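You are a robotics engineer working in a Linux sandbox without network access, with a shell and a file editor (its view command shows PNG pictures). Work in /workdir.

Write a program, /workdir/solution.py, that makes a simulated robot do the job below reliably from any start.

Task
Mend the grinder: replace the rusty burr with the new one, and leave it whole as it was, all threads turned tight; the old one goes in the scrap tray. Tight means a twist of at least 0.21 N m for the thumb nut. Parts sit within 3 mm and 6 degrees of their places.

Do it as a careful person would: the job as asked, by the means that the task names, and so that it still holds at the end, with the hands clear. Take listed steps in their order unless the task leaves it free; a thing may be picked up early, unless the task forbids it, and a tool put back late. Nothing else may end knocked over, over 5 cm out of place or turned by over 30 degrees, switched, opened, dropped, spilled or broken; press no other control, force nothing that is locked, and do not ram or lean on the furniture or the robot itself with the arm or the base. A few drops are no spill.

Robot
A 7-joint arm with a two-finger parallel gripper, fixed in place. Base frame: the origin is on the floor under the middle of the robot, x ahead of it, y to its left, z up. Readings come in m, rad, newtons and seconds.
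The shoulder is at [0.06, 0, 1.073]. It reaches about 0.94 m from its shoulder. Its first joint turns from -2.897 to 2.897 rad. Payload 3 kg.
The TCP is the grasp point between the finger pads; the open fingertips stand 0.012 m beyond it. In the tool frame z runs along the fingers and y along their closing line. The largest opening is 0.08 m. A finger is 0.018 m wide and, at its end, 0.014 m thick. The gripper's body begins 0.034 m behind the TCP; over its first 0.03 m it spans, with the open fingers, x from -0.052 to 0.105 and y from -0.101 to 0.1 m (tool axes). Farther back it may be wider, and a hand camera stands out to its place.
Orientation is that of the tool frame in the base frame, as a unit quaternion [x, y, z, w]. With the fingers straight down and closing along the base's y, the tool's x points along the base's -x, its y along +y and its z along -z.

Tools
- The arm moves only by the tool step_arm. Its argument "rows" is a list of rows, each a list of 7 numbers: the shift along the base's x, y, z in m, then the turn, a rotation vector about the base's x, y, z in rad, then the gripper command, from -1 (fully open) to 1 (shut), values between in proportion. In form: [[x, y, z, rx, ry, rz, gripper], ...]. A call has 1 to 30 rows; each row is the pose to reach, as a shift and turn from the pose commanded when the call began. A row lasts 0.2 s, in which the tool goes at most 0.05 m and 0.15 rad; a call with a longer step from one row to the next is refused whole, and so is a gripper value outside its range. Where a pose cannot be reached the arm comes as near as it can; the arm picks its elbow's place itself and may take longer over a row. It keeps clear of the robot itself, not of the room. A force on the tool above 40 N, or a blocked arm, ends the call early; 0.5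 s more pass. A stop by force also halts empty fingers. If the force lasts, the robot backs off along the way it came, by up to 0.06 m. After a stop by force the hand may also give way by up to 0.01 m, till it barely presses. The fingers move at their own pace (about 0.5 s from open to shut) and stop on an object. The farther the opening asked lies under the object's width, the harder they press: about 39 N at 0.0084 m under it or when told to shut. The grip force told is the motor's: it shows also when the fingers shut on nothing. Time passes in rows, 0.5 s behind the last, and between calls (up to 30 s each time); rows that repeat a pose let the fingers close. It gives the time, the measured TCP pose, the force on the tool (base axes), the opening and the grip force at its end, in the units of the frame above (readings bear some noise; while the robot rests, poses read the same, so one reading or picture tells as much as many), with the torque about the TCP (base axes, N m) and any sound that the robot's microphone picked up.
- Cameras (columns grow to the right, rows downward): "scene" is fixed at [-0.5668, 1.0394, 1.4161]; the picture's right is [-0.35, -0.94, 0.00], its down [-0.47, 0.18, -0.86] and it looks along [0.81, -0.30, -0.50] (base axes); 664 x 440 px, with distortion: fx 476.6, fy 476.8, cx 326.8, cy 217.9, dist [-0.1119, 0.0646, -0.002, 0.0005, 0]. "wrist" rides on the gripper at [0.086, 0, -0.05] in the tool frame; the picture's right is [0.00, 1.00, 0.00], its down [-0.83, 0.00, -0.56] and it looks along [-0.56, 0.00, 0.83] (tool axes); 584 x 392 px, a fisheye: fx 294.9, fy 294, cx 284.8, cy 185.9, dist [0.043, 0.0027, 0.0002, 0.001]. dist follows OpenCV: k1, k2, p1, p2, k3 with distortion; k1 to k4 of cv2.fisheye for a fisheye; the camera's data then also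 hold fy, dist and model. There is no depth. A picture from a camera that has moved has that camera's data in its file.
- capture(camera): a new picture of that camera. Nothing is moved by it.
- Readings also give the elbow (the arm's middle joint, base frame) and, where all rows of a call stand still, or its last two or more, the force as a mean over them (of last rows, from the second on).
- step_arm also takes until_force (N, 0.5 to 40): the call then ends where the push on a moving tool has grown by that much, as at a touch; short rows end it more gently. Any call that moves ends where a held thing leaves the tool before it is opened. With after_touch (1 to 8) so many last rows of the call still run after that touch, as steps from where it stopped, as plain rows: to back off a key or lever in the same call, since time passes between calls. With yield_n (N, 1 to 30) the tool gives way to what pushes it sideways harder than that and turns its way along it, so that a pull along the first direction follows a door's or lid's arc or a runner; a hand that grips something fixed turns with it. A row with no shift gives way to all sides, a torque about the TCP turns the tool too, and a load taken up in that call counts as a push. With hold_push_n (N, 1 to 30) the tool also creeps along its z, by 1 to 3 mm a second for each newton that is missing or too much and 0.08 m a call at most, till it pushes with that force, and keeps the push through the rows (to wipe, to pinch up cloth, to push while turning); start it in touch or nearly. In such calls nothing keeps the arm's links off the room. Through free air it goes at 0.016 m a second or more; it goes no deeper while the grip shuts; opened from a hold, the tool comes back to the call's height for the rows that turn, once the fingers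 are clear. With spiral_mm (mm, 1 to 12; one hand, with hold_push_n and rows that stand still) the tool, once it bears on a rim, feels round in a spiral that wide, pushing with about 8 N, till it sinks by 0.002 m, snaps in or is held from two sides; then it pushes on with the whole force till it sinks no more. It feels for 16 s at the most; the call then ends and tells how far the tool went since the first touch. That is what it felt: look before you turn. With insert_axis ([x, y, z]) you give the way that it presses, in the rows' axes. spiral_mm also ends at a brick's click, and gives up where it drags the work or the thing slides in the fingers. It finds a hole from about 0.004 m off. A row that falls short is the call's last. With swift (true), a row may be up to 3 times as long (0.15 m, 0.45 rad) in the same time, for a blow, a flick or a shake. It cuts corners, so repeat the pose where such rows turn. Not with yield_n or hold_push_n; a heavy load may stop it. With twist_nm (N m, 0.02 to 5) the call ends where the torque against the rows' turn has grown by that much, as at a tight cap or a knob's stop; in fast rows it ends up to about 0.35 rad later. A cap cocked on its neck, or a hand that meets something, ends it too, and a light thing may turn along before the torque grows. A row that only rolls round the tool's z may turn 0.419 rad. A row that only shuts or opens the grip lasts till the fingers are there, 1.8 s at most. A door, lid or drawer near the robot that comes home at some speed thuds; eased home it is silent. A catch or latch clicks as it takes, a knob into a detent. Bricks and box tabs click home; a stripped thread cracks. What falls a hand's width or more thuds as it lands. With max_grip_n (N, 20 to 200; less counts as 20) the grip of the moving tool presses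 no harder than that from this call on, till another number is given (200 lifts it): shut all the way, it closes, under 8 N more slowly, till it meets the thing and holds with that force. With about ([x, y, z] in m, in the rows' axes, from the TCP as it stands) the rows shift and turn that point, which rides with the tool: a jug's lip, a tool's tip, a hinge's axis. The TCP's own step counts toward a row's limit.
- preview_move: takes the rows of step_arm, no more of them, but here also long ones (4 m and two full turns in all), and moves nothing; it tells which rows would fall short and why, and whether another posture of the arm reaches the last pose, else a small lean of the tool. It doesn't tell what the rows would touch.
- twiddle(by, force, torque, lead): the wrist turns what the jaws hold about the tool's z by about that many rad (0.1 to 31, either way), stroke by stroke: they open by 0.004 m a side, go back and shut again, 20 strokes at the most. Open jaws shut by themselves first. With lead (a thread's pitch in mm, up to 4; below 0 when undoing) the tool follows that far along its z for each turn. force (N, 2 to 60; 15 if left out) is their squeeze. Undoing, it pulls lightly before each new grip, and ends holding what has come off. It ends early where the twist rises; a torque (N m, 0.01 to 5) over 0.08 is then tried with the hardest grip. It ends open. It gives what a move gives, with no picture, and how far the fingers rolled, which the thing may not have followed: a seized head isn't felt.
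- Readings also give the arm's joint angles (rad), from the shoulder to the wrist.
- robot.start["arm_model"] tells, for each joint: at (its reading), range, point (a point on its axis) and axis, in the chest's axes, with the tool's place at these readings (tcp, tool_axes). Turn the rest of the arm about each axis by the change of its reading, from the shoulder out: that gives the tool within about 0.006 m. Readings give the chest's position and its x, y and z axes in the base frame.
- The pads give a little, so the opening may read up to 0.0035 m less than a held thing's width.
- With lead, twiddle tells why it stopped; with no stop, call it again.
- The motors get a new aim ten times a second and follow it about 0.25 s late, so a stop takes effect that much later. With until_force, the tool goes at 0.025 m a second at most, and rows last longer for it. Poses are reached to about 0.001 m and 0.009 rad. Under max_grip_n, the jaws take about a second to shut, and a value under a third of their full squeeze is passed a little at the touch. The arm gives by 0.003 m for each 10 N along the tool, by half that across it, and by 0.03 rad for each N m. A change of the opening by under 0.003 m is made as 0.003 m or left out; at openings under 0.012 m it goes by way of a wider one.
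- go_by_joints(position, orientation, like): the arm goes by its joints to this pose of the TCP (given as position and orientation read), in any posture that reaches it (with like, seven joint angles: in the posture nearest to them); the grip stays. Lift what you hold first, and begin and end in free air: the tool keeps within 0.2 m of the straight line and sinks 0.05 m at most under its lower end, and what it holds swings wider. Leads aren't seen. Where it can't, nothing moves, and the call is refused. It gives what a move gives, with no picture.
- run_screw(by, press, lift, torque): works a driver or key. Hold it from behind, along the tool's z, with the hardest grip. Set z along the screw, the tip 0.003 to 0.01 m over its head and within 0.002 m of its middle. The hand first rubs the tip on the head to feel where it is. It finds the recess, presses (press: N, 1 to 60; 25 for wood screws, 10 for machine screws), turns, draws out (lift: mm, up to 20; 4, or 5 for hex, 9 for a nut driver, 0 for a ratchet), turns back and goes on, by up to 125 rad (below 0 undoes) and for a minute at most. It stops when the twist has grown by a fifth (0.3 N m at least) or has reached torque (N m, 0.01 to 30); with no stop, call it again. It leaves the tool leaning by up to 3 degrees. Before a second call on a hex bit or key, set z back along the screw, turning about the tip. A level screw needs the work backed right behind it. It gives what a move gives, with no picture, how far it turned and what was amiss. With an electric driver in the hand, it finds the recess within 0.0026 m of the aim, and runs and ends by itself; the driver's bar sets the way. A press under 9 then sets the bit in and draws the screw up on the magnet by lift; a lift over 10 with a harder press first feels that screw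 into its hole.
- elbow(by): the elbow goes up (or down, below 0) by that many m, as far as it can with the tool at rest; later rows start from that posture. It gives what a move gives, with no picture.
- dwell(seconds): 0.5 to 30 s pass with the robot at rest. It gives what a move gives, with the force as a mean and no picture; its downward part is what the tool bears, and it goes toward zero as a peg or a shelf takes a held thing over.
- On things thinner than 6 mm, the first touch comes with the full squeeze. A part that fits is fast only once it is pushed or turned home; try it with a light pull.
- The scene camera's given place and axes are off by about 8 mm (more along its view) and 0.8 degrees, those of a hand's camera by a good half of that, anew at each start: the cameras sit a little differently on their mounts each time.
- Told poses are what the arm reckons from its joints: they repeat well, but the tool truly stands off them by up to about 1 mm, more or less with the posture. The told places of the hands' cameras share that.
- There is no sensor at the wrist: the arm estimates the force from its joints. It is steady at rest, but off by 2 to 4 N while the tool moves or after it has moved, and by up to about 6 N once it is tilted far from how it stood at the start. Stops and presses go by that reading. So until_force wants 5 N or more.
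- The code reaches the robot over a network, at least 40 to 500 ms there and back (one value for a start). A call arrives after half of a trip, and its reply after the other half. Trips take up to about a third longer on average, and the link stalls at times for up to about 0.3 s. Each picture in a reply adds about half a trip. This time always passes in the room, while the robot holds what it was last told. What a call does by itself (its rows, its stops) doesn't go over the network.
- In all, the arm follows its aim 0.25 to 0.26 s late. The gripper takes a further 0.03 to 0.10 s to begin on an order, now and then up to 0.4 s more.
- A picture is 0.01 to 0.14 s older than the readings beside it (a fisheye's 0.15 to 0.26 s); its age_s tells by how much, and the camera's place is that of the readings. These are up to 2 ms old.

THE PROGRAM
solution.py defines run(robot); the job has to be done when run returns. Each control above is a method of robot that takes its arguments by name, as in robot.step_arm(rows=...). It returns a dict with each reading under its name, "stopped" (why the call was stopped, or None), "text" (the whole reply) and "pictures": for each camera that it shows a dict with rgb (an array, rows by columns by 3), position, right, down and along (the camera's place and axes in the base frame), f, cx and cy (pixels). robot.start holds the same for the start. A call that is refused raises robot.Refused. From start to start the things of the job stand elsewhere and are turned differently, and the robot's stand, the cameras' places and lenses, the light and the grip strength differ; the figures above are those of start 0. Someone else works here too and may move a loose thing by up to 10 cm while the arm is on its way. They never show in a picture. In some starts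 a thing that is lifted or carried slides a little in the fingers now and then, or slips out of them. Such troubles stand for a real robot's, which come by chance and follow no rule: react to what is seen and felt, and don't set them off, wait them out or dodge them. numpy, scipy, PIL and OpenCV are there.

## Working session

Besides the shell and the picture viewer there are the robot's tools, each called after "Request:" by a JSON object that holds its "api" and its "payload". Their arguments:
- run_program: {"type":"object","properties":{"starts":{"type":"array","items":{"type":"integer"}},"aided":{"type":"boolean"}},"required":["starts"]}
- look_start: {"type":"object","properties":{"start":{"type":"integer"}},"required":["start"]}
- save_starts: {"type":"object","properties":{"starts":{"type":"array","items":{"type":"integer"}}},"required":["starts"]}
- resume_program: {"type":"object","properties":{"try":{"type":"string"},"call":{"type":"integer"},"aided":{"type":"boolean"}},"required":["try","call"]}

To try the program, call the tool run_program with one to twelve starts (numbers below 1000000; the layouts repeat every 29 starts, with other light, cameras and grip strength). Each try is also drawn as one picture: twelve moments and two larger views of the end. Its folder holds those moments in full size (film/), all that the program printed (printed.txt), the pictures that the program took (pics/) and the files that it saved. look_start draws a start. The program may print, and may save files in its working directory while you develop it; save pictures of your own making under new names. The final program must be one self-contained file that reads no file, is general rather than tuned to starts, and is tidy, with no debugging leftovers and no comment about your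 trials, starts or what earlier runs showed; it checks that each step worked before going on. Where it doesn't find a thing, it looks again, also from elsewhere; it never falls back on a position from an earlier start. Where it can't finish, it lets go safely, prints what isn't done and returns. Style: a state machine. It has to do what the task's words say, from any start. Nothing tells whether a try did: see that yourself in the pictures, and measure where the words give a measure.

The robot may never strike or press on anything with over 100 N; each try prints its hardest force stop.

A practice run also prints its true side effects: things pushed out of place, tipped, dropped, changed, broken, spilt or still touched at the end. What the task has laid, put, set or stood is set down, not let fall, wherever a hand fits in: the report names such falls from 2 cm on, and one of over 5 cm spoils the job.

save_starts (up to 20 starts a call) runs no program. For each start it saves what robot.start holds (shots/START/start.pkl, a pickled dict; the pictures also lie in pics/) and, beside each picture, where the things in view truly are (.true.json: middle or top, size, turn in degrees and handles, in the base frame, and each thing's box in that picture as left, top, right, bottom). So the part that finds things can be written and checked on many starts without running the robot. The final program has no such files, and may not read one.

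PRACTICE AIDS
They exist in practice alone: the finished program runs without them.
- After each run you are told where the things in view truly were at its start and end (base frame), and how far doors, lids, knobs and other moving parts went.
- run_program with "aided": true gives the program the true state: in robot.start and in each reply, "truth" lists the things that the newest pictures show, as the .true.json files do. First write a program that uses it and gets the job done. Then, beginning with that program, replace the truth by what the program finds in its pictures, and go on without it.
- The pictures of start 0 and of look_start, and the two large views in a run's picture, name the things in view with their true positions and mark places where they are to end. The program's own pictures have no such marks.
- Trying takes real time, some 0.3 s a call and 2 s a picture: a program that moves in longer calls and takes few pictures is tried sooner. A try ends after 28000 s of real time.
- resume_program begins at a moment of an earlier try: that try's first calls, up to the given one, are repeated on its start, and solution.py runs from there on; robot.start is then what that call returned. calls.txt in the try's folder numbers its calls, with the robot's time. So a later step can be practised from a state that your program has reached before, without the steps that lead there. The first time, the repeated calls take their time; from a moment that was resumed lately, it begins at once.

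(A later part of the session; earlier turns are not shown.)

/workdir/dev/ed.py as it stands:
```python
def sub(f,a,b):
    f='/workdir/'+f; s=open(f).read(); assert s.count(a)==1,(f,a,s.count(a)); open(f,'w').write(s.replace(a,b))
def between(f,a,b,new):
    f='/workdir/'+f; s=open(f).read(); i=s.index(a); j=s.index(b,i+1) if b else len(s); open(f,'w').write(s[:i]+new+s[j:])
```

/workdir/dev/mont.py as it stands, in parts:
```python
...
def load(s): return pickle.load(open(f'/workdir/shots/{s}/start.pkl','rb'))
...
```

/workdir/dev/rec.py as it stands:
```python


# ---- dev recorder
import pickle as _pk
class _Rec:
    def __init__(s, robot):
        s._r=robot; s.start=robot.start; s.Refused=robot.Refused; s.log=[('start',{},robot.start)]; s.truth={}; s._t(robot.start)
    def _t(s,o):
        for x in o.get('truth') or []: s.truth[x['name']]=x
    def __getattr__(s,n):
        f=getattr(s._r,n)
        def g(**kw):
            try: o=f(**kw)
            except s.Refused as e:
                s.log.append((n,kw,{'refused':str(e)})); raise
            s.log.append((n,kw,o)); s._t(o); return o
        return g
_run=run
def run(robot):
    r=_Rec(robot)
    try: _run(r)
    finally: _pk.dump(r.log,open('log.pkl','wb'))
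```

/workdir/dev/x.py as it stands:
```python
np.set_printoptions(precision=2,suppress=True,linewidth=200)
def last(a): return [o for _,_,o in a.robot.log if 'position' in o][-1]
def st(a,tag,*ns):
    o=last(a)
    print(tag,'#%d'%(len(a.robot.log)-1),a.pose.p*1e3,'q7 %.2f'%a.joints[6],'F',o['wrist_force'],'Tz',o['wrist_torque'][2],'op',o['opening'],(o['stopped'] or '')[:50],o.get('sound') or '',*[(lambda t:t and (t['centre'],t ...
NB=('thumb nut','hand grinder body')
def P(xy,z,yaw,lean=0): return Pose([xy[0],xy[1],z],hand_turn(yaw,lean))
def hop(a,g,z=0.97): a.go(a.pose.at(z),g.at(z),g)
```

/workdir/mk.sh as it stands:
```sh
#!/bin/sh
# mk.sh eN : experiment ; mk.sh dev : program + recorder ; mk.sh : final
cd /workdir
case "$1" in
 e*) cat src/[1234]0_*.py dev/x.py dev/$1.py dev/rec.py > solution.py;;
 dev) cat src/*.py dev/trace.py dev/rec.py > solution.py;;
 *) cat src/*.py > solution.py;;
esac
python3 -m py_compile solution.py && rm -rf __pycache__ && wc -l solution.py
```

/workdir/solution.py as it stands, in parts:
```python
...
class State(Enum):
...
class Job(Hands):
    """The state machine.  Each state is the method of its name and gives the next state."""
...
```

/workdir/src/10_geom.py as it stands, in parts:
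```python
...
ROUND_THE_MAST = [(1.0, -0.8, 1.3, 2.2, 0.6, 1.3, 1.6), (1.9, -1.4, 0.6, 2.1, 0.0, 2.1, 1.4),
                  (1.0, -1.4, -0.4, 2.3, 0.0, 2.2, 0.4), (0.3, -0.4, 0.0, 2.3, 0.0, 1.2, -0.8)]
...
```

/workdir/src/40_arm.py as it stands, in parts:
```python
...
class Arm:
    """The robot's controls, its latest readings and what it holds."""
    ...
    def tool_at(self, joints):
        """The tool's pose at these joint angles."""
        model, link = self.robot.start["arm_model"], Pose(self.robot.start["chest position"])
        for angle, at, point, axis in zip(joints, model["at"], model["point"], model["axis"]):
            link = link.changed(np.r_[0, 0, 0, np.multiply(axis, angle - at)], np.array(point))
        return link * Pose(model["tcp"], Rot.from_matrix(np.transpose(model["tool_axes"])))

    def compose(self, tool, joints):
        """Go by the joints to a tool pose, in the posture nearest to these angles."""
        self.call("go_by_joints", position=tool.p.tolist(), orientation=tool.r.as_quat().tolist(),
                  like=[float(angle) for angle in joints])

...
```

Request:
{"api": "run_program", "payload": {"starts": [115,1011,2954,1032,5941,2957], "aided": true}}

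```text
start 115: the program ran to its end; ended at 36 s after 31 calls; force stops 0; side effects: none; picture: runs/061_start115/film.png
truly, at the start (base frame, m): hand grinder body middle [0.352, 0.741, 0.81], turned 30.0 degrees; new burr middle [0.503, 0.579, 0.743], turned -155.0 degrees; ring burr middle [0.352, 0.741, 0.82], turned 30.0 degrees; bean hopper middle [0.352, 0.741, 0.852], turned 30.0 degrees; grinder crank middle [0.389, 0.763, 0.895], turned 30.0 degrees; thumb nut middle [0.352, 0.741, 0.898], turned 30.0 degrees; rusty burr middle [0.352, 0.741, 0.819], turned 30.0 degrees; mill scrap top [0.082, 0.762, 0.724], turned -63.0 degrees
truly, at the end (base frame, m): hand grinder body middle [0.352, 0.741, 0.81], turned 30.0 degrees; new burr middle [0.503, 0.579, 0.743], turned -155.0 degrees; ring burr middle [0.352, 0.741, 0.82], turned 30.0 degrees; bean hopper middle [0.352, 0.741, 0.852], turned 30.0 degrees; grinder crank middle [0.389, 0.763, 0.895], turned 30.0 degrees; thumb nut middle [0.352, 0.741, 0.898], turned 30.0 degrees; rusty burr middle [0.352, 0.741, 0.819], turned 30.0 degrees; mill scrap top [0.082, 0.762, 0.724], turned -63.0 degrees
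unfold: go_by_joints was refused: it found no way there; nothing moved
recover: go_by_joints was refused: it found no way there; nothing moved
start [] (array([ 1.02, -0.65,  0.85,  2.22,  0.48,  1.41,  1.68]), None, 0.0)
go_by_joints [ 0.3 -0.4  0.   2.3  0.   1.2 -0.8] it found no way there; nothing moved
go_by_joints [ 1.  -1.4 -0.4  2.3  0.   2.2  0.4] it found no way there; nothing moved
go_by_joints [ 1.9 -1.4  0.6  2.1  0.   2.1  1.4] it found no way there; nothing moved
go_by_joints [ 1.  -0.8  1.3  2.2  0.6  1.3  1.6] (array([ 1.  , -0.79,  1.3 ,  2.2 ,  0.59,  1.3 ,  1.61]), None, 1.9)
go_by_joints [ 1.9 -1.4  0.6  2.1  0.   2.1  1.4] it found no way there; nothing moved
step_arm [] (array([ 1.01, -0.79,  1.27,  2.17,  0.57,  1.33,  1.61]), None, 3.4)
go_by_joints [ 0.3 -0.4  0.   2.3  0.   1.2 -0.8] it found no way there; nothing moved
go_by_joints [ 1.  -1.4 -0.4  2.3  0.   2.2  0.4] it found no way there; nothing moved
go_by_joints [ 1.9 -1.4  0.6  2.1  0.   2.1  1.4] it found no way there; nothing moved
go_by_joints [ 1.  -0.8  1.3  2.2  0.6  1.3  1.6] (array([ 1.  , -0.79,  1.3 ,  2.2 ,  0.59,  1.3 ,  1.61]), None, 4.7)
go_by_joints [ 1.9 -1.4  0.6  2.1  0.   2.1  1.4] it found no way there; nothing moved

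start 1011: the program ran to its end; ended at 30 s after 29 calls; force stops 0; side effects: none; picture: runs/061_start1011/film.png
truly, at the start (base frame, m): hand grinder body middle [0.272, 0.659, 0.81], turned -37.0 degrees; new burr middle [0.13, 0.712, 0.735], turned 108.0 degrees; ring burr middle [0.272, 0.659, 0.82], turned -37.0 degrees; bean hopper middle [0.272, 0.659, 0.852], turned -37.0 degrees; grinder crank middle [0.306, 0.633, 0.895], turned -37.0 degrees; thumb nut middle [0.272, 0.659, 0.898], turned -37.0 degrees; rusty burr middle [0.272, 0.659, 0.819], turned -37.0 degrees; mill scrap top [0.023, 0.775, 0.724], turned -39.0 degrees
truly, at the end (base frame, m): hand grinder body middle [0.272, 0.659, 0.81], turned -37.0 degrees; new burr middle [0.13, 0.712, 0.735], turned 108.0 degrees; ring burr middle [0.272, 0.659, 0.82], turned -37.0 degrees; bean hopper middle [0.272, 0.659, 0.852], turned -37.0 degrees; grinder crank middle [0.306, 0.633, 0.895], turned -37.0 degrees; thumb nut middle [0.272, 0.659, 0.898], turned -37.0 degrees; rusty burr middle [0.272, 0.659, 0.819], turned -37.0 degrees; mill scrap top [0.023, 0.775, 0.724], turned -39.0 degrees; grinder parts board middle [0.537, 0.541, 0.73], turned -18.0 degrees
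unfold: go_by_joints was refused: it found no way there; nothing moved
recover: go_by_joints was refused: it found no way there; nothing moved
start [] (array([ 1.11, -0.61,  0.82,  2.22,  0.44,  1.39,  1.74]), None, 0.0)
go_by_joints [ 0.3 -0.4  0.   2.3  0.   1.2 -0.8] it found no way there; nothing moved
go_by_joints [ 1.  -1.4 -0.4  2.3  0.   2.2  0.4] it found no way there; nothing moved
go_by_joints [ 1.9 -1.4  0.6  2.1  0.   2.1  1.4] it found no way there; nothing moved
go_by_joints [ 1.  -0.8  1.3  2.2  0.6  1.3  1.6] (array([ 1.  , -0.79,  1.3 ,  2.2 ,  0.59,  1.3 ,  1.6 ]), None, 1.6)
go_by_joints [ 1.9 -1.4  0.6  2.1  0.   2.1  1.4] it found no way there; nothing moved
step_arm [] (array([ 1.01, -0.79,  1.27,  2.17,  0.58,  1.33,  1.61]), None, 3.1)
go_by_joints [ 0.3 -0.4  0.   2.3  0.   1.2 -0.8] it found no way there; nothing moved
go_by_joints [ 1.  -1.4 -0.4  2.3  0.   2.2  0.4] it found no way there; nothing moved
go_by_joints [ 1.9 -1.4  0.6  2.1  0.   2.1  1.4] it found no way there; nothing moved
go_by_joints [ 1.  -0.8  1.3  2.2  0.6  1.3  1.6] (array([ 1.  , -0.79,  1.3 ,  2.2 ,  0.59,  1.3 ,  1.61]), None, 4.0)
go_by_joints [ 1.9 -1.4  0.6  2.1  0.   2.1  1.4] it found no way there; nothing moved

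start 2954: the program ran to its end; ended at 36 s after 31 calls; force stops 0; side effects: none; picture: runs/061_start2954/film.png
truly, at the start (base frame, m): hand grinder body middle [0.272, 0.659, 0.81], turned -37.0 degrees; new burr middle [0.13, 0.712, 0.735], turned 108.0 degrees; ring burr middle [0.272, 0.659, 0.82], turned -37.0 degrees; bean hopper middle [0.272, 0.659, 0.852], turned -37.0 degrees; grinder crank middle [0.306, 0.633, 0.895], turned -37.0 degrees; thumb nut middle [0.272, 0.659, 0.898], turned -37.0 degrees; rusty burr middle [0.272, 0.659, 0.819], turned -37.0 degrees; mill scrap top [0.023, 0.775, 0.724], turned -39.0 degrees
truly, at the end (base frame, m): hand grinder body middle [0.272, 0.659, 0.81], turned -37.0 degrees; new burr middle [0.13, 0.712, 0.735], turned 108.0 degrees; ring burr middle [0.272, 0.659, 0.82], turned -37.0 degrees; bean hopper middle [0.272, 0.659, 0.852], turned -37.0 degrees; grinder crank middle [0.306, 0.633, 0.895], turned -37.0 degrees; thumb nut middle [0.272, 0.659, 0.898], turned -37.0 degrees; rusty burr middle [0.272, 0.659, 0.819], turned -37.0 degrees; mill scrap top [0.023, 0.775, 0.724], turned -39.0 degrees
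unfold: go_by_joints was refused: it found no way there; nothing moved
recover: go_by_joints was refused: it found no way there; nothing moved
start [] (array([ 0.98, -0.8 ,  0.8 ,  2.3 ,  0.55,  1.48,  1.54]), None, 0.0)
go_by_joints [ 0.3 -0.4  0.   2.3  0.   1.2 -0.8] it found no way there; nothing moved
go_by_joints [ 1.  -1.4 -0.4  2.3  0.   2.2  0.4] it found no way there; nothing moved
go_by_joints [ 1.9 -1.4  0.6  2.1  0.   2.1  1.4] it found no way there; nothing moved
go_by_joints [ 1.  -0.8  1.3  2.2  0.6  1.3  1.6] (array([ 1.  , -0.79,  1.3 ,  2.2 ,  0.59,  1.3 ,  1.61]), None, 2.0)
go_by_joints [ 1.9 -1.4  0.6  2.1  0.   2.1  1.4] it found no way there; nothing moved
step_arm [] (array([ 1.01, -0.79,  1.27,  2.18,  0.57,  1.33,  1.61]), None, 3.7)
go_by_joints [ 0.3 -0.4  0.   2.3  0.   1.2 -0.8] it found no way there; nothing moved
go_by_joints [ 1.  -1.4 -0.4  2.3  0.   2.2  0.4] it found no way there; nothing moved
go_by_joints [ 1.9 -1.4  0.6  2.1  0.   2.1  1.4] it found no way there; nothing moved
go_by_joints [ 1.  -0.8  1.3  2.2  0.6  1.3  1.6] (array([ 1.  , -0.79,  1.3 ,  2.2 ,  0.59,  1.3 ,  1.61]), None, 5.0)
go_by_joints [ 1.9 -1.4  0.6  2.1  0.   2.1  1.4] it found no way there; nothing moved

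start 1032: the program ran to its end; ended at 34 s after 17 calls; force stops 0; side effects: none; picture: runs/061_start1032/film.png
truly, at the start (base frame, m): hand grinder body middle [0.305, 0.615, 0.81], turned -31.0 degrees; new burr middle [0.521, 0.561, 0.743], turned -139.0 degrees; ring burr middle [0.305, 0.615, 0.82], turned -31.0 degrees; bean hopper middle [0.305, 0.615, 0.852], turned -31.0 degrees; grinder crank middle [0.342, 0.593, 0.895], turned -31.0 degrees; thumb nut middle [0.305, 0.615, 0.898], turned -31.0 degrees; rusty burr middle [0.305, 0.615, 0.819], turned -31.0 degrees; mill scrap top [0.224, 0.783, 0.724], turned -54.0 degrees
truly, at the end (base frame, m): hand grinder body middle [0.305, 0.615, 0.81], turned -31.0 degrees; new burr middle [0.521, 0.561, 0.743], turned -139.0 degrees; ring burr middle [0.305, 0.615, 0.82], turned -31.0 degrees; bean hopper middle [0.305, 0.615, 0.852], turned -31.0 degrees; grinder crank middle [0.342, 0.593, 0.895], turned -31.0 degrees; grinder parts board middle [0.583, 0.481, 0.73], turned -60.0 degrees
start [] (array([ 1.64, -0.15,  0.34,  2.16,  0.06,  1.12,  1.96]), None, 0.0)
go_by_joints [ 0.3 -0.4  0.   2.3  0.   1.2 -0.8] (array([ 0.31, -0.4 , -0.01,  2.3 , -0.  ,  1.2 , -0.8 ]), None, 4.6)
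step_arm [] (array([-0.07,  0.18, -0.3 ,  1.7 ,  0.04,  1.57, -0.03]), None, 8.4)
step_arm [] (array([ 0.2 ,  0.17, -0.03,  1.7 ,  0.  ,  1.57,  0.  ]), None, 11.8)
step_arm [] (array([ 0.48,  0.18,  0.24,  1.71, -0.04,  1.56,  0.03]), None, 15.1)
step_arm [] (array([ 0.76,  0.2 ,  0.5 ,  1.7 , -0.08,  1.57,  0.06]), None, 18.6)
step_arm [] (array([ 1.06,  0.23,  0.76,  1.7 , -0.13,  1.58,  0.1 ]), None, 22.0)

start 5941: the program ran to its end; ended at 26 s after 15 calls; force stops 0; side effects: none; picture: runs/061_start5941/film.png
truly, at the start (base frame, m): hand grinder body middle [0.272, 0.659, 0.81], turned -37.0 degrees; new burr middle [0.13, 0.712, 0.735], turned 108.0 degrees; ring burr middle [0.272, 0.659, 0.82], turned -37.0 degrees; bean hopper middle [0.272, 0.659, 0.852], turned -37.0 degrees; grinder crank middle [0.306, 0.633, 0.895], turned -37.0 degrees; thumb nut middle [0.272, 0.659, 0.898], turned -37.0 degrees; mill scrap top [0.023, 0.775, 0.724], turned -39.0 degrees
truly, at the end (base frame, m): hand grinder body middle [0.272, 0.659, 0.81], turned -37.0 degrees; new burr middle [0.13, 0.712, 0.735], turned 108.0 degrees; ring burr middle [0.272, 0.659, 0.82], turned -37.0 degrees; bean hopper middle [0.272, 0.659, 0.852], turned -37.0 degrees; grinder crank middle [0.306, 0.633, 0.895], turned -37.0 degrees; thumb nut middle [0.272, 0.659, 0.898], turned -37.0 degrees; rusty burr middle [0.272, 0.659, 0.819], turned -37.0 degrees; mill scrap top [0.023, 0.775, 0.724], turned -39.0 degrees; scrap tray middle [0.023, 0.775, 0.734], turned -39.0 degrees
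start [] (array([ 1.48, -0.5 ,  0.36,  2.48,  0.18,  1.14,  1.72]), None, 0.0)
go_by_joints [ 1.9 -0.5  0.   2.5  0.   1.1 -0.8] (array([ 1.91, -0.47, -0.03,  2.48, -0.01,  1.13, -0.78]), None, 4.1)
step_arm [] (array([ 1.75,  0.17, -0.  ,  1.7 ,  0.  ,  1.56,  0.  ]), None, 6.8)
step_arm [] (array([ 1.52,  0.18, -0.32,  1.7 ,  0.05,  1.57, -0.04]), None, 9.5)
step_arm [] (array([ 1.17,  0.2 , -0.52,  1.7 ,  0.09,  1.57, -0.07]), None, 12.2)
step_arm [] (array([ 0.9 ,  0.24, -0.8 ,  1.7 ,  0.14,  1.58, -0.12]), None, 14.9)
step_arm [] (array([ 0.55,  0.3 , -1.03,  1.7 ,  0.22,  1.59, -0.17]), None, 17.7)

start 2957: the program ran to its end; ended at 36 s after 18 calls; force stops 0; side effects: none; picture: runs/061_start2957/film.png
truly, at the start (base frame, m): hand grinder body middle [0.352, 0.741, 0.81], turned 30.0 degrees; new burr middle [0.503, 0.579, 0.743], turned -155.0 degrees; ring burr middle [0.352, 0.741, 0.82], turned 30.0 degrees; bean hopper middle [0.352, 0.741, 0.852], turned 30.0 degrees; grinder crank middle [0.389, 0.763, 0.895], turned 30.0 degrees; thumb nut middle [0.352, 0.741, 0.898], turned 30.0 degrees; mill scrap top [0.082, 0.762, 0.724], turned -63.0 degrees
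truly, at the end (base frame, m): hand grinder body middle [0.352, 0.741, 0.81], turned 30.0 degrees; new burr middle [0.503, 0.579, 0.743], turned -155.0 degrees; ring burr middle [0.352, 0.741, 0.82], turned 30.0 degrees; bean hopper middle [0.352, 0.741, 0.852], turned 30.0 degrees; grinder crank middle [0.389, 0.763, 0.895], turned 30.0 degrees; thumb nut middle [0.352, 0.741, 0.898], turned 30.0 degrees; mill scrap top [0.082, 0.762, 0.724], turned -63.0 degrees
start [] (array([ 1.11, -0.07,  0.86,  2.15,  0.06,  1.03,  1.94]), None, 0.0)
step_arm [] (array([ 1.1 , -0.1 ,  0.86,  2.12,  0.08,  1.09,  1.92]), None, 1.8)
go_by_joints [ 0.3 -0.4  0.   2.3  0.   1.2 -0.8] (array([ 0.31, -0.4 , -0.01,  2.3 ,  0.  ,  1.2 , -0.8 ]), None, 6.6)
step_arm [] (array([-0.07,  0.18, -0.3 ,  1.7 ,  0.04,  1.57, -0.03]), None, 10.4)
step_arm [] (array([ 0.2 ,  0.18, -0.03,  1.7 ,  0.  ,  1.56,  0.  ]), None, 13.8)
step_arm [] (array([ 0.48,  0.18,  0.24,  1.7 , -0.04,  1.57,  0.03]), None, 17.3)
step_arm [] (array([ 0.76,  0.19,  0.5 ,  1.7 , -0.08,  1.57,  0.06]), None, 20.9)
step_arm [] (array([ 1.06,  0.23,  0.76,  1.7 , -0.14,  1.58,  0.11]), None, 24.4)
```

```bash
cd /workdir && python3 - <<'E'
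import pickle,numpy as np
for r in ('061_start115','061_start1011'):
  for n,k,o in pickle.load(open(f'runs/{r}/log.pkl','rb'))[12:24]:
    if n!='capture': print(n,np.round(k.get('like',[]),1),o.get('refused') or (np.round(o['joint angles'],2),o['position'],o['stopped'],o['t'],[l for l in o['text'].splitlines() if 'reach' in l or 'leant' in l]))
E
```

```text
step_arm [] (array([ 1.01, -0.78,  1.27,  2.17,  0.57,  1.33,  1.61]), [-0.3149, 0.3024, 1.0794], None, 6.2, [])
go_by_joints [ 0.3 -0.4  0.   2.3  0.   1.2 -0.8] it found no way there; nothing moved
go_by_joints [ 1.  -1.4 -0.4  2.3  0.   2.2  0.4] (array([ 0.46, -1.2 , -0.31,  2.29,  0.08,  2.22, -0.11]), [0.1637, -0.0128, 1.2898], None, 11.1, [])
go_by_joints [ 0.3 -0.4  0.   2.3  0.   1.2 -0.8] (array([ 0.3, -0.4,  0. ,  2.3,  0. ,  1.2, -0.8]), [0.4798, 0.1296, 1.1466], None, 13.3, [])
step_arm [] (array([-0.08,  0.18, -0.29,  1.7 ,  0.04,  1.57, -0.04]), [0.5772, -0.1884, 1.1099], None, 16.7, [])
step_arm [] (array([ 0.2 ,  0.18, -0.02,  1.7 ,  0.  ,  1.57, -0.  ]), [0.6015, 0.0961, 1.1098], None, 19.4, [])
step_arm [] (array([ 0.48,  0.18,  0.25,  1.7 , -0.04,  1.57,  0.03]), [0.4806, 0.3536, 1.1106], None, 22.0, [])
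step_arm [] (array([ 0.76,  0.2 ,  0.51,  1.7 , -0.08,  1.57,  0.07]), [0.2484, 0.5165, 1.1101], None, 24.6, [])
step_arm [] (array([ 1.01, -0.78,  1.27,  2.18,  0.57,  1.33,  1.61]), [-0.3151, 0.3018, 1.0801], None, 5.4, [])
go_by_joints [ 0.3 -0.4  0.   2.3  0.   1.2 -0.8] it found no way there; nothing moved
go_by_joints [ 1.  -1.4 -0.4  2.3  0.   2.2  0.4] (array([ 0.54, -1.23, -0.33,  2.3 ,  0.06,  2.22, -0.04]), [0.1632, -0.0128, 1.2896], None, 9.4, [])
go_by_joints [ 0.3 -0.4  0.   2.3  0.   1.2 -0.8] (array([ 0.3, -0.4,  0. ,  2.3,  0. ,  1.2, -0.8]), [0.48, 0.1296, 1.1467], None, 11.5, [])
step_arm [] (array([-0.08,  0.18, -0.29,  1.7 ,  0.04,  1.57, -0.04]), [0.5768, -0.1877, 1.11], None, 14.8, [])
step_arm [] (array([ 0.2 ,  0.17, -0.02,  1.7 , -0.  ,  1.56,  0.01]), [0.6015, 0.0955, 1.1105], None, 17.2, [])
step_arm [] (array([ 0.47,  0.18,  0.25,  1.7 , -0.04,  1.57,  0.02]), [0.4812, 0.3534, 1.1094], None, 19.7, [])
step_arm [] (array([ 0.76,  0.2 ,  0.51,  1.7 , -0.08,  1.57,  0.07]), [0.2479, 0.5167, 1.11], None, 22.1, [])
```

```bash
cd /workdir && cat > dev/e90.py <<'E'
def run(robot):
    a=Arm(robot); W=np.array(ROUND_THE_MAST)
    def C(q):
        try: a.compose(a.tool_at(q),q); print(q,'>',np.array(a.joints),a.pose.p)
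        except Trouble as e: print(q,'refused',str(e)[26:])
    C(W[0])
    for p,q in zip(W,W[1:]):
        for t in (.25,.5,.75,1): C(p+t*(q-p))
E
./mk.sh e90
```

```text
777 solution.py
```

Request:
{"api": "run_program", "payload": {"starts": [115], "aided": true}}

```text
start 115: the program ran to its end; ended at 17 s after 13 calls; force stops 0; side effects: none; picture: runs/062_start115/film.png
truly, at the start (base frame, m): hand grinder body middle [0.352, 0.741, 0.81], turned 30.0 degrees; new burr middle [0.503, 0.579, 0.743], turned -155.0 degrees; ring burr middle [0.352, 0.741, 0.82], turned 30.0 degrees; bean hopper middle [0.352, 0.741, 0.852], turned 30.0 degrees; grinder crank middle [0.389, 0.763, 0.895], turned 30.0 degrees; thumb nut middle [0.352, 0.741, 0.898], turned 30.0 degrees; rusty burr middle [0.352, 0.741, 0.819], turned 30.0 degrees; mill scrap top [0.082, 0.762, 0.724], turned -63.0 degrees
truly, at the end (base frame, m): hand grinder body middle [0.352, 0.741, 0.81], turned 30.0 degrees; new burr middle [0.503, 0.579, 0.743], turned -155.0 degrees; ring burr middle [0.352, 0.741, 0.82], turned 30.0 degrees; bean hopper middle [0.352, 0.741, 0.852], turned 30.0 degrees; grinder crank middle [0.389, 0.763, 0.895], turned 30.0 degrees; thumb nut middle [0.352, 0.741, 0.898], turned 30.0 degrees; rusty burr middle [0.352, 0.741, 0.819], turned 30.0 degrees; mill scrap top [0.082, 0.762, 0.724], turned -63.0 degrees
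[ 1.  -0.8  1.3  2.2  0.6  1.3  1.6] > [ 1.   -0.79  1.3   2.2   0.59  1.3   1.61] [-0.32  0.3   1.06]
[ 1.23 -0.95  1.12  2.18  0.45  1.5   1.55] > [ 1.23 -0.95  1.12  2.18  0.45  1.5   1.55] [-0.31  0.23  1.13]
[ 1.45 -1.1   0.95  2.15  0.3   1.7   1.5 ] > [ 1.45 -1.11  0.95  2.15  0.31  1.7   1.5 ] [-0.28  0.15  1.21]
[ 1.67 -1.25  0.78  2.12  0.15  1.9   1.45] > [ 1.8  -1.14  0.77  2.13  0.07  1.88  1.58] [-0.22  0.06  1.28]
[ 1.9 -1.4  0.6  2.1  0.   2.1  1.4] > [ 2.1  -1.26  0.61  2.1  -0.07  2.11  1.6 ] [-0.12 -0.03  1.33]
[ 1.67 -1.4   0.35  2.15  0.    2.12  1.15] > [ 1.85 -1.33  0.35  2.15 -0.05  2.13  1.31] [-0.05  0.03  1.35]
[ 1.45 -1.4   0.1   2.2   0.    2.15  0.9 ] > [ 1.39 -1.41  0.1   2.2   0.01  2.15  0.84] [0.04 0.05 1.35]
[ 1.23 -1.4  -0.15  2.25  0.    2.18  0.65] > [ 1.16 -1.39 -0.15  2.25  0.01  2.18  0.59] [0.11 0.03 1.33]
[ 1.  -1.4 -0.4  2.3  0.   2.2  0.4] > [ 0.94 -1.38 -0.4   2.3   0.01  2.2   0.34] [ 0.16 -0.01  1.29]
[ 0.82 -1.15 -0.3   2.3   0.    1.95  0.1 ] > [ 0.78 -1.14 -0.29  2.3   0.02  1.96  0.07] [0.22 0.06 1.3 ]
[ 0.65 -0.9  -0.2   2.3   0.    1.7  -0.2 ] > [ 0.65 -0.9  -0.2   2.3  -0.    1.7  -0.2 ] [0.31 0.11 1.27]
[ 0.48 -0.65 -0.1   2.3   0.    1.45 -0.5 ] > [ 0.48 -0.65 -0.1   2.3   0.    1.45 -0.5 ] [0.4  0.13 1.22]
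[ 0.3 -0.4  0.   2.3  0.   1.2 -0.8] > [ 0.3  -0.4  -0.01  2.3  -0.    1.2  -0.8 ] [0.48 0.13 1.15]
```

```bash
cd /workdir && python3 - <<'E'
import sys; sys.path.insert(0,'dev')
from ed import *
between('src/10_geom.py','ROUND_THE_MAST =','FLATTEST =','''ROUND_THE_MAST = [(1.0, -0.8, 1.3, 2.2, 0.6, 1.3, 1.6), (1.45, -1.1, 0.95, 2.15, 0.3, 1.7, 1.5),
                  (2.1, -1.25, 0.6, 2.1, -0.05, 2.1, 1.6), (1.4, -1.4, 0.1, 2.2, 0.0, 2.15, 0.85),
                  (0.8, -1.15, -0.3, 2.3, 0.0, 1.95, 0.1), (0.3, -0.4, 0.0, 2.3, 0.0, 1.2, -0.8)]
''')
E
cat > /tmp/t.py <<'E'


def _cal(self):
    print(*[(n[0]+('-' if 'refused' in o else '+')) for n,k,o in self.arm.robot.log])
    return State.DONE
Job.calibrate=_cal
E
cat src/*.py /tmp/t.py dev/rec.py > solution.py
```

```text
(no output)
```

Request:
{"api": "run_program", "payload": {"starts": [115,1011,2954,9], "aided": true}}

```text
start 115: the program ran to its end; ended at 33 s after 25 calls; force stops 0; side effects: none; picture: runs/063_start115/film.png
truly, at the start (base frame, m): hand grinder body middle [0.352, 0.741, 0.81], turned 30.0 degrees; new burr middle [0.503, 0.579, 0.743], turned -155.0 degrees; ring burr middle [0.352, 0.741, 0.82], turned 30.0 degrees; bean hopper middle [0.352, 0.741, 0.852], turned 30.0 degrees; grinder crank middle [0.389, 0.763, 0.895], turned 30.0 degrees; thumb nut middle [0.352, 0.741, 0.898], turned 30.0 degrees; rusty burr middle [0.352, 0.741, 0.819], turned 30.0 degrees; mill scrap top [0.082, 0.762, 0.724], turned -63.0 degrees
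truly, at the end (base frame, m): hand grinder body middle [0.352, 0.741, 0.81], turned 30.0 degrees; new burr middle [0.503, 0.579, 0.743], turned -155.0 degrees; ring burr middle [0.352, 0.741, 0.82], turned 30.0 degrees; bean hopper middle [0.352, 0.741, 0.852], turned 30.0 degrees; grinder crank middle [0.389, 0.763, 0.895], turned 30.0 degrees; thumb nut middle [0.352, 0.741, 0.898], turned 30.0 degrees; rusty burr middle [0.352, 0.741, 0.819], turned 30.0 degrees; mill scrap top [0.082, 0.762, 0.724], turned -63.0 degrees
s+ g- g- g- g- g+ g+ g+ g+ g+ s+ c+ s+ c+ s+ c+ s+ c+ s+ c+ s+ c+ s+ c+ s+ c+

start 1011: the program ran to its end; ended at 28 s after 23 calls; force stops 0; side effects: none; picture: runs/063_start1011/film.png
truly, at the start (base frame, m): hand grinder body middle [0.272, 0.659, 0.81], turned -37.0 degrees; new burr middle [0.13, 0.712, 0.735], turned 108.0 degrees; ring burr middle [0.272, 0.659, 0.82], turned -37.0 degrees; bean hopper middle [0.272, 0.659, 0.852], turned -37.0 degrees; grinder crank middle [0.306, 0.633, 0.895], turned -37.0 degrees; thumb nut middle [0.272, 0.659, 0.898], turned -37.0 degrees; rusty burr middle [0.272, 0.659, 0.819], turned -37.0 degrees; mill scrap top [0.023, 0.775, 0.724], turned -39.0 degrees
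truly, at the end (base frame, m): hand grinder body middle [0.272, 0.659, 0.81], turned -37.0 degrees; new burr middle [0.13, 0.712, 0.735], turned 108.0 degrees; ring burr middle [0.272, 0.659, 0.82], turned -37.0 degrees; bean hopper middle [0.272, 0.659, 0.852], turned -37.0 degrees; grinder crank middle [0.306, 0.633, 0.895], turned -37.0 degrees; thumb nut middle [0.272, 0.659, 0.898], turned -37.0 degrees; rusty burr middle [0.272, 0.659, 0.819], turned -37.0 degrees; mill scrap top [0.023, 0.775, 0.724], turned -39.0 degrees; grinder parts board middle [0.537, 0.541, 0.73], turned -18.0 degrees
s+ g- g- g- g- g+ g+ g+ g+ g+ s+ c+ s+ c+ s+ c+ s+ c+ s+ c+ s+ c+ s+ c+

start 2954: the program ran to its end; ended at 34 s after 25 calls; force stops 0; side effects: none; picture: runs/063_start2954/film.png
truly, at the start (base frame, m): hand grinder body middle [0.272, 0.659, 0.81], turned -37.0 degrees; new burr middle [0.13, 0.712, 0.735], turned 108.0 degrees; ring burr middle [0.272, 0.659, 0.82], turned -37.0 degrees; bean hopper middle [0.272, 0.659, 0.852], turned -37.0 degrees; grinder crank middle [0.306, 0.633, 0.895], turned -37.0 degrees; thumb nut middle [0.272, 0.659, 0.898], turned -37.0 degrees; rusty burr middle [0.272, 0.659, 0.819], turned -37.0 degrees; mill scrap top [0.023, 0.775, 0.724], turned -39.0 degrees
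truly, at the end (base frame, m): hand grinder body middle [0.272, 0.659, 0.81], turned -37.0 degrees; new burr middle [0.13, 0.712, 0.735], turned 108.0 degrees; ring burr middle [0.272, 0.659, 0.82], turned -37.0 degrees; bean hopper middle [0.272, 0.659, 0.852], turned -37.0 degrees; grinder crank middle [0.306, 0.633, 0.895], turned -37.0 degrees; thumb nut middle [0.272, 0.659, 0.898], turned -37.0 degrees; rusty burr middle [0.272, 0.659, 0.819], turned -37.0 degrees; mill scrap top [0.023, 0.775, 0.724], turned -39.0 degrees
s+ g- g- g- g- g+ g+ g+ g+ g+ s+ c+ s+ c+ s+ c+ s+ c+ s+ c+ s+ c+ s+ c+ s+ c+

start 9: the program ran to its end; ended at 28 s after 18 calls; force stops 0; side effects: none; picture: runs/063_start9/film.png
truly, at the start (base frame, m): hand grinder body middle [0.708, 0.041, 0.81], turned -46.0 degrees; new burr middle [0.54, -0.222, 0.739], turned 95.0 degrees; ring burr middle [0.708, 0.041, 0.82], turned -46.0 degrees; bean hopper middle [0.708, 0.041, 0.852], turned -46.0 degrees; grinder crank middle [0.738, 0.01, 0.895], turned -46.0 degrees; thumb nut middle [0.708, 0.041, 0.898], turned -46.0 degrees; mill scrap top [0.638, 0.247, 0.724], turned -87.0 degrees
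truly, at the end (base frame, m): hand grinder body middle [0.708, 0.041, 0.81], turned -46.0 degrees; new burr middle [0.54, -0.222, 0.739], turned 95.0 degrees; ring burr middle [0.708, 0.041, 0.82], turned -46.0 degrees; bean hopper middle [0.708, 0.041, 0.852], turned -46.0 degrees; grinder crank middle [0.738, 0.01, 0.895], turned -46.0 degrees; thumb nut middle [0.708, 0.041, 0.898], turned -46.0 degrees; rusty burr middle [0.708, 0.041, 0.819], turned -46.0 degrees; mill scrap top [0.638, 0.247, 0.724], turned -87.0 degrees; grinder parts board middle [0.702, -0.239, 0.73], turned -88.0 degrees
s+ s+ g+ s+ c+ s+ c+ s+ c+ s+ c+ s+ c+ s+ c+ s+ c+ s+ c+
```

```bash
cd /workdir && ./mk.sh && awk 'length>120' solution.py && cp -r src data/src_064
```

```text
1991 solution.py
```

Request:
{"api": "run_program", "payload": {"starts": [116,117,118,119,120,121,122,123,124,125,126,127]}}

```text
start 116: the program ran to its end; ended at 812 s after 404 calls; force stops 0; side effects: none; picture: runs/064_start116/film.png
truly, at the start (base frame, m): hand grinder body middle [0.402, 0.523, 0.81], turned -11.0 degrees; new burr middle [0.46, 0.409, 0.735], turned 167.0 degrees; ring burr middle [0.402, 0.523, 0.82], turned -11.0 degrees; bean hopper middle [0.402, 0.523, 0.852], turned -11.0 degrees; grinder crank middle [0.444, 0.515, 0.895], turned -11.0 degrees; thumb nut middle [0.402, 0.523, 0.898], turned -11.0 degrees; rusty burr middle [0.402, 0.523, 0.819], turned -11.0 degrees; mill scrap top [0.237, 0.693, 0.724], turned -72.0 degrees
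truly, at the end (base frame, m): hand grinder body middle [0.402, 0.524, 0.81], turned -11.0 degrees; new burr middle [0.402, 0.524, 0.819], turned -47.0 degrees; ring burr middle [0.403, 0.523, 0.82], turned -11.0 degrees; bean hopper middle [0.403, 0.524, 0.852], turned -10.0 degrees; grinder crank middle [0.444, 0.515, 0.895], turned -12.0 degrees; thumb nut middle [0.402, 0.524, 0.898], turned -110.0 degrees; rusty burr middle [0.233, 0.693, 0.739], turned 51.0 degrees; mill scrap top [0.237, 0.693, 0.724], turned -72.0 degrees
the thumb nut is tight at 0.37 N m
the grinder is mended, and the rusty burr is in the scrap tray

start 117: the program ran to its end; ended at 859 s after 450 calls; force stops 0; side effects: none; picture: runs/064_start117/film.png
truly, at the start (base frame, m): hand grinder body middle [0.311, 0.595, 0.81], turned -77.0 degrees; new burr middle [0.412, 0.451, 0.743], turned -91.0 degrees; ring burr middle [0.311, 0.595, 0.82], turned -77.0 degrees; bean hopper middle [0.311, 0.595, 0.852], turned -77.0 degrees; grinder crank middle [0.32, 0.553, 0.895], turned -77.0 degrees; thumb nut middle [0.311, 0.595, 0.898], turned -77.0 degrees; rusty burr middle [0.311, 0.595, 0.819], turned -77.0 degrees; mill scrap top [0.139, 0.73, 0.724], turned -47.0 degrees
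truly, at the end (base frame, m): hand grinder body middle [0.311, 0.595, 0.81], turned -77.0 degrees; ring burr middle [0.311, 0.595, 0.82], turned -62.0 degrees; bean hopper middle [0.311, 0.595, 0.852], turned -77.0 degrees; grinder crank middle [0.32, 0.553, 0.895], turned -77.0 degrees; thumb nut middle [0.311, 0.595, 0.898], turned -10.0 degrees; rusty burr middle [0.137, 0.73, 0.739], turned -2.0 degrees; mill scrap top [0.139, 0.73, 0.724], turned -47.0 degrees
the thumb nut is tight at 0.40 N m
the grinder is mended, and the rusty burr is in the scrap tray

start 118: the program ran to its end; ended at 931 s after 439 calls; force stops 0; side effects: none; picture: runs/064_start118/film.png
truly, at the start (base frame, m): hand grinder body middle [0.372, 0.536, 0.81], turned -34.0 degrees; new burr middle [0.486, 0.611, 0.735], turned 92.0 degrees; ring burr middle [0.372, 0.536, 0.82], turned -34.0 degrees; bean hopper middle [0.372, 0.536, 0.852], turned -34.0 degrees; grinder crank middle [0.408, 0.512, 0.895], turned -34.0 degrees; thumb nut middle [0.372, 0.536, 0.898], turned -34.0 degrees; rusty burr middle [0.372, 0.536, 0.819], turned -34.0 degrees; mill scrap top [0.352, 0.752, 0.724], turned -31.0 degrees
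truly, at the end (base frame, m): hand grinder body middle [0.372, 0.536, 0.81], turned -34.0 degrees; new burr middle [0.372, 0.537, 0.819], turned -118.0 degrees; ring burr middle [0.373, 0.538, 0.82], turned -34.0 degrees; bean hopper middle [0.372, 0.537, 0.852], turned -34.0 degrees; grinder crank middle [0.407, 0.512, 0.895], turned -36.0 degrees; thumb nut middle [0.372, 0.536, 0.898], turned 35.0 degrees; rusty burr middle [0.349, 0.751, 0.739], turned 49.0 degrees; mill scrap top [0.352, 0.752, 0.724], turned -31.0 degrees
the thumb nut is tight at 0.48 N m
the grinder is mended, and the rusty burr is in the scrap tray

start 119: the program ran to its end; ended at 899 s after 460 calls; force stops 0; side effects: none; picture: runs/064_start119/film.png
truly, at the start (base frame, m): hand grinder body middle [0.387, 0.537, 0.81], turned -80.0 degrees; new burr middle [0.276, 0.44, 0.735], turned 42.0 degrees; ring burr middle [0.387, 0.537, 0.82], turned -80.0 degrees; bean hopper middle [0.387, 0.537, 0.852], turned -80.0 degrees; grinder crank middle [0.395, 0.494, 0.895], turned -80.0 degrees; thumb nut middle [0.387, 0.537, 0.898], turned -80.0 degrees; mill scrap top [0.24, 0.652, 0.724], turned -74.0 degrees
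truly, at the end (base frame, m): hand grinder body middle [0.387, 0.537, 0.81], turned -80.0 degrees; new burr middle [0.386, 0.538, 0.819], turned -4.0 degrees; ring burr middle [0.386, 0.537, 0.82], turned -94.0 degrees; bean hopper middle [0.386, 0.538, 0.852], turned -80.0 degrees; grinder crank middle [0.394, 0.495, 0.895], turned -80.0 degrees; thumb nut middle [0.387, 0.537, 0.898], turned -31.0 degrees; rusty burr middle [0.24, 0.652, 0.739], turned 4.0 degrees; mill scrap top [0.24, 0.652, 0.724], turned -74.0 degrees; scrap tray middle [0.24, 0.652, 0.734], turned -74.0 degrees
the thumb nut is tight at 0.48 N m
the thumb nut is tight at 0.34 N m
the grinder is mended, and the rusty burr is in the scrap tray

start 120: the program ran to its end; ended at 1568 s after 767 calls; force stops 0; side effects: none; picture: runs/064_start120/film.png
truly, at the start (base frame, m): hand grinder body middle [0.457, 0.558, 0.81], turned -87.0 degrees; new burr middle [0.58, 0.381, 0.735], turned 49.0 degrees; ring burr middle [0.457, 0.558, 0.82], turned -87.0 degrees; bean hopper middle [0.457, 0.558, 0.852], turned -87.0 degrees; grinder crank middle [0.459, 0.515, 0.895], turned -87.0 degrees; thumb nut middle [0.457, 0.558, 0.898], turned -87.0 degrees; rusty burr middle [0.457, 0.558, 0.819], turned -87.0 degrees; mill scrap top [0.373, 0.728, 0.724], turned -55.0 degrees
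truly, at the end (base frame, m): hand grinder body middle [0.459, 0.554, 0.81], turned -83.0 degrees; ring burr middle [0.459, 0.554, 0.82], turned -85.0 degrees; bean hopper middle [0.459, 0.555, 0.852], turned -83.0 degrees; grinder crank middle [0.463, 0.511, 0.895], turned -86.0 degrees; thumb nut middle [0.459, 0.554, 0.898], turned 114.0 degrees; rusty burr middle [0.358, 0.736, 0.739], turned 8.0 degrees; mill scrap top [0.374, 0.73, 0.724], turned -54.0 degrees
set_aside: the thumb nut has slipped out of the fingers
set_aside: the hopper has slipped out of the fingers
fit: the crank has slipped out of the fingers
pick_up: the thumb nut is not where it was
pick_up: the thumb nut is not where it was
the thumb nut is tight at 0.29 N m
the thumb nut is tight at 0.38 N m
the grinder is mended, and the rusty burr is in the scrap tray

start 121: the program ran to its end; ended at 1667 s after 855 calls; force stops 0; side effects: none; picture: runs/064_start121/film.png
truly, at the start (base frame, m): hand grinder body middle [0.325, 0.46, 0.81], turned -132.0 degrees; new burr middle [0.668, 0.337, 0.743], turned -74.0 degrees; ring burr middle [0.325, 0.46, 0.82], turned -132.0 degrees; bean hopper middle [0.325, 0.46, 0.852], turned -132.0 degrees; grinder crank middle [0.296, 0.428, 0.895], turned -132.0 degrees; thumb nut middle [0.325, 0.46, 0.898], turned -132.0 degrees; rusty burr middle [0.325, 0.46, 0.819], turned -132.0 degrees; mill scrap top [0.28, 0.711, 0.724], turned -22.0 degrees
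truly, at the end (base frame, m): hand grinder body middle [0.323, 0.46, 0.81], turned -133.0 degrees; new burr middle [0.323, 0.461, 0.819], turned -20.0 degrees; ring burr middle [0.323, 0.461, 0.82], turned -34.0 degrees; bean hopper middle [0.323, 0.461, 0.852], turned -132.0 degrees; grinder crank middle [0.293, 0.43, 0.895], turned -135.0 degrees; thumb nut middle [0.323, 0.46, 0.898], turned 63.0 degrees; rusty burr middle [0.289, 0.703, 0.739], turned -10.0 degrees; mill scrap top [0.28, 0.711, 0.724], turned -22.0 degrees
set_aside: the thumb nut has slipped out of the fingers
take_off: the hopper has slipped out of the fingers
take_off: the hopper has slipped out of the fingers
take_off: the rusty burr has slipped out of the fingers
fit: the new burr has slipped out of the fingers
pick_up: there is no room to grip the new burr
pick_up: the new burr is not where it was
pick_up: there is no room to grip the new burr
fit: the new burr has slipped out of the fingers
fit: the new burr has slipped out of the fingers
pick_up: the ring burr is not where it was
the thumb nut is tight at 0.52 N m
the grinder is mended, and the rusty burr is in the scrap tray

start 122: the program ran to its end; ended at 1029 s after 470 calls; force stops 0; side effects: none; picture: runs/064_start122/film.png
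truly, at the start (base frame, m): hand grinder body middle [0.555, 0.511, 0.81], turned -28.0 degrees; new burr middle [0.643, 0.324, 0.743], turned 46.0 degrees; ring burr middle [0.555, 0.511, 0.82], turned -28.0 degrees; bean hopper middle [0.555, 0.511, 0.852], turned -28.0 degrees; grinder crank middle [0.593, 0.491, 0.895], turned -28.0 degrees; thumb nut middle [0.555, 0.511, 0.898], turned -28.0 degrees; mill scrap top [0.361, 0.714, 0.724], turned -54.0 degrees
truly, at the end (base frame, m): hand grinder body middle [0.555, 0.511, 0.81], turned -28.0 degrees; ring burr middle [0.555, 0.511, 0.82], turned 18.0 degrees; bean hopper middle [0.555, 0.512, 0.852], turned -28.0 degrees; grinder crank middle [0.593, 0.491, 0.895], turned -28.0 degrees; thumb nut middle [0.555, 0.511, 0.898], turned 38.0 degrees; rusty burr middle [0.359, 0.713, 0.739], turned 39.0 degrees; mill scrap top [0.361, 0.714, 0.724], turned -54.0 degrees
fit: the new burr has slipped out of the fingers
fit: the hopper has slipped out of the fingers
the thumb nut is tight at 0.45 N m
the grinder is mended, and the rusty burr is in the scrap tray

start 123: the program ran to its end; ended at 827 s after 409 calls; force stops 1, the hardest at 40 N; side effects: none; picture: runs/064_start123/film.png
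truly, at the start (base frame, m): hand grinder body middle [0.372, 0.6, 0.81], turned -82.0 degrees; new burr middle [0.4, 0.417, 0.743], turned 127.0 degrees; ring burr middle [0.372, 0.6, 0.82], turned -82.0 degrees; bean hopper middle [0.372, 0.6, 0.852], turned -82.0 degrees; grinder crank middle [0.378, 0.557, 0.895], turned -82.0 degrees; thumb nut middle [0.372, 0.6, 0.898], turned -82.0 degrees; rusty burr middle [0.372, 0.6, 0.819], turned -82.0 degrees; mill scrap top [0.209, 0.727, 0.724], turned -65.0 degrees; grinder parts board middle [0.568, 0.452, 0.73], turned -40.0 degrees; scrap tray middle [0.209, 0.727, 0.734], turned -65.0 degrees
truly, at the end (base frame, m): hand grinder body middle [0.372, 0.6, 0.81], turned -82.0 degrees; ring burr middle [0.373, 0.599, 0.82], turned -84.0 degrees; bean hopper middle [0.373, 0.6, 0.852], turned -82.0 degrees; grinder crank middle [0.378, 0.558, 0.895], turned -82.0 degrees; thumb nut middle [0.372, 0.6, 0.898], turned -17.0 degrees; rusty burr middle [0.204, 0.729, 0.739], turned -39.0 degrees; mill scrap top [0.209, 0.727, 0.724], turned -65.0 degrees
the thumb nut is tight at 0.50 N m
the grinder is mended, and the rusty burr is in the scrap tray

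start 124: the program ran to its end; ended at 920 s after 469 calls; force stops 0; side effects: none; picture: runs/064_start124/film.png
truly, at the start (base frame, m): hand grinder body middle [0.65, 0.529, 0.81], turned -90.0 degrees; new burr middle [0.808, 0.145, 0.743], turned 178.0 degrees; ring burr middle [0.65, 0.529, 0.82], turned -90.0 degrees; bean hopper middle [0.65, 0.529, 0.852], turned -90.0 degrees; grinder crank middle [0.65, 0.486, 0.895], turned -90.0 degrees; thumb nut middle [0.65, 0.529, 0.898], turned -90.0 degrees; mill scrap top [0.433, 0.44, 0.724], turned -31.0 degrees; scrap tray middle [0.433, 0.44, 0.734], turned -31.0 degrees
truly, at the end (base frame, m): hand grinder body middle [0.653, 0.528, 0.81], turned -88.0 degrees; ring burr middle [0.652, 0.529, 0.82], turned -89.0 degrees; bean hopper middle [0.653, 0.529, 0.852], turned -89.0 degrees; grinder crank middle [0.652, 0.485, 0.895], turned -91.0 degrees; thumb nut middle [0.653, 0.528, 0.898], turned 173.0 degrees; rusty burr middle [0.434, 0.443, 0.739], turned 176.0 degrees; mill scrap top [0.433, 0.44, 0.724], turned -31.0 degrees; scrap tray middle [0.433, 0.44, 0.734], turned -31.0 degrees
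the thumb nut is tight at 0.44 N m
the thumb nut is tight at 0.38 N m
the grinder is mended, and the rusty burr is in the scrap tray

start 125: the program ran to its end; ended at 940 s after 431 calls; force stops 0; side effects: none; picture: runs/064_start125/film.png
truly, at the start (base frame, m): hand grinder body middle [0.708, 0.041, 0.81], turned -46.0 degrees; new burr middle [0.54, -0.222, 0.739], turned 95.0 degrees; ring burr middle [0.708, 0.041, 0.82], turned -46.0 degrees; bean hopper middle [0.708, 0.041, 0.852], turned -46.0 degrees; grinder crank middle [0.738, 0.01, 0.895], turned -46.0 degrees; thumb nut middle [0.708, 0.041, 0.898], turned -46.0 degrees; rusty burr middle [0.708, 0.041, 0.819], turned -46.0 degrees; mill scrap top [0.638, 0.247, 0.724], turned -87.0 degrees; scrap tray middle [0.638, 0.247, 0.734], turned -87.0 degrees
truly, at the end (base frame, m): hand grinder body middle [0.709, 0.041, 0.81], turned -46.0 degrees; ring burr middle [0.709, 0.041, 0.82], turned -43.0 degrees; bean hopper middle [0.709, 0.041, 0.852], turned -47.0 degrees; grinder crank middle [0.738, 0.01, 0.895], turned -48.0 degrees; thumb nut middle [0.709, 0.041, 0.898], turned 9.0 degrees; rusty burr middle [0.641, 0.247, 0.739], turned -109.0 degrees; mill scrap top [0.638, 0.247, 0.724], turned -87.0 degrees; scrap tray middle [0.638, 0.247, 0.734], turned -87.0 degrees
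the thumb nut is tight at 0.52 N m
the grinder is mended, and the rusty burr is in the scrap tray

start 126: the program ran to its end; ended at 803 s after 413 calls; force stops 0; side effects: none; picture: runs/064_start126/film.png
truly, at the start (base frame, m): hand grinder body middle [0.387, 0.454, 0.81], turned -8.0 degrees; new burr middle [0.537, 0.333, 0.739], turned 70.0 degrees; ring burr middle [0.387, 0.454, 0.82], turned -8.0 degrees; bean hopper middle [0.387, 0.454, 0.852], turned -8.0 degrees; grinder crank middle [0.429, 0.448, 0.895], turned -8.0 degrees; thumb nut middle [0.387, 0.454, 0.898], turned -8.0 degrees; rusty burr middle [0.387, 0.454, 0.819], turned -8.0 degrees; mill scrap top [0.363, 0.675, 0.724], turned -83.0 degrees
truly, at the end (base frame, m): hand grinder body middle [0.387, 0.455, 0.81], turned -9.0 degrees; new burr middle [0.387, 0.455, 0.819], turned 93.0 degrees; ring burr middle [0.387, 0.455, 0.82], turned -7.0 degrees; bean hopper middle [0.387, 0.455, 0.852], turned -9.0 degrees; grinder crank middle [0.429, 0.449, 0.895], turned -9.0 degrees; thumb nut middle [0.387, 0.455, 0.898], turned 67.0 degrees; rusty burr middle [0.363, 0.675, 0.739], turned 118.0 degrees; mill scrap top [0.363, 0.675, 0.724], turned -83.0 degrees
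the thumb nut is tight at 0.41 N m
the grinder is mended, and the rusty burr is in the scrap tray

start 127: the program ran to its end; ended at 982 s after 491 calls; force stops 0; side effects: none; picture: runs/064_start127/film.png
truly, at the start (base frame, m): hand grinder body middle [0.4, 0.627, 0.81], turned -57.0 degrees; new burr middle [0.559, 0.622, 0.735], turned -162.0 degrees; ring burr middle [0.4, 0.627, 0.82], turned -57.0 degrees; bean hopper middle [0.4, 0.627, 0.852], turned -57.0 degrees; grinder crank middle [0.424, 0.591, 0.895], turned -57.0 degrees; thumb nut middle [0.4, 0.627, 0.898], turned -57.0 degrees; mill scrap top [0.254, 0.811, 0.724], turned -68.0 degrees
truly, at the end (base frame, m): hand grinder body middle [0.401, 0.626, 0.81], turned -57.0 degrees; ring burr middle [0.401, 0.626, 0.82], turned -57.0 degrees; bean hopper middle [0.4, 0.626, 0.852], turned -58.0 degrees; grinder crank middle [0.423, 0.59, 0.895], turned -58.0 degrees; thumb nut middle [0.401, 0.626, 0.898], turned 6.0 degrees; rusty burr middle [0.252, 0.809, 0.739], turned -14.0 degrees; mill scrap top [0.254, 0.811, 0.724], turned -68.0 degrees
take_off: the ring burr has slipped out of the fingers
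pick_up: the hopper is not where it was
the thumb nut is tight at 0.42 N m
the grinder is mended, and the rusty burr is in the scrap tray
```

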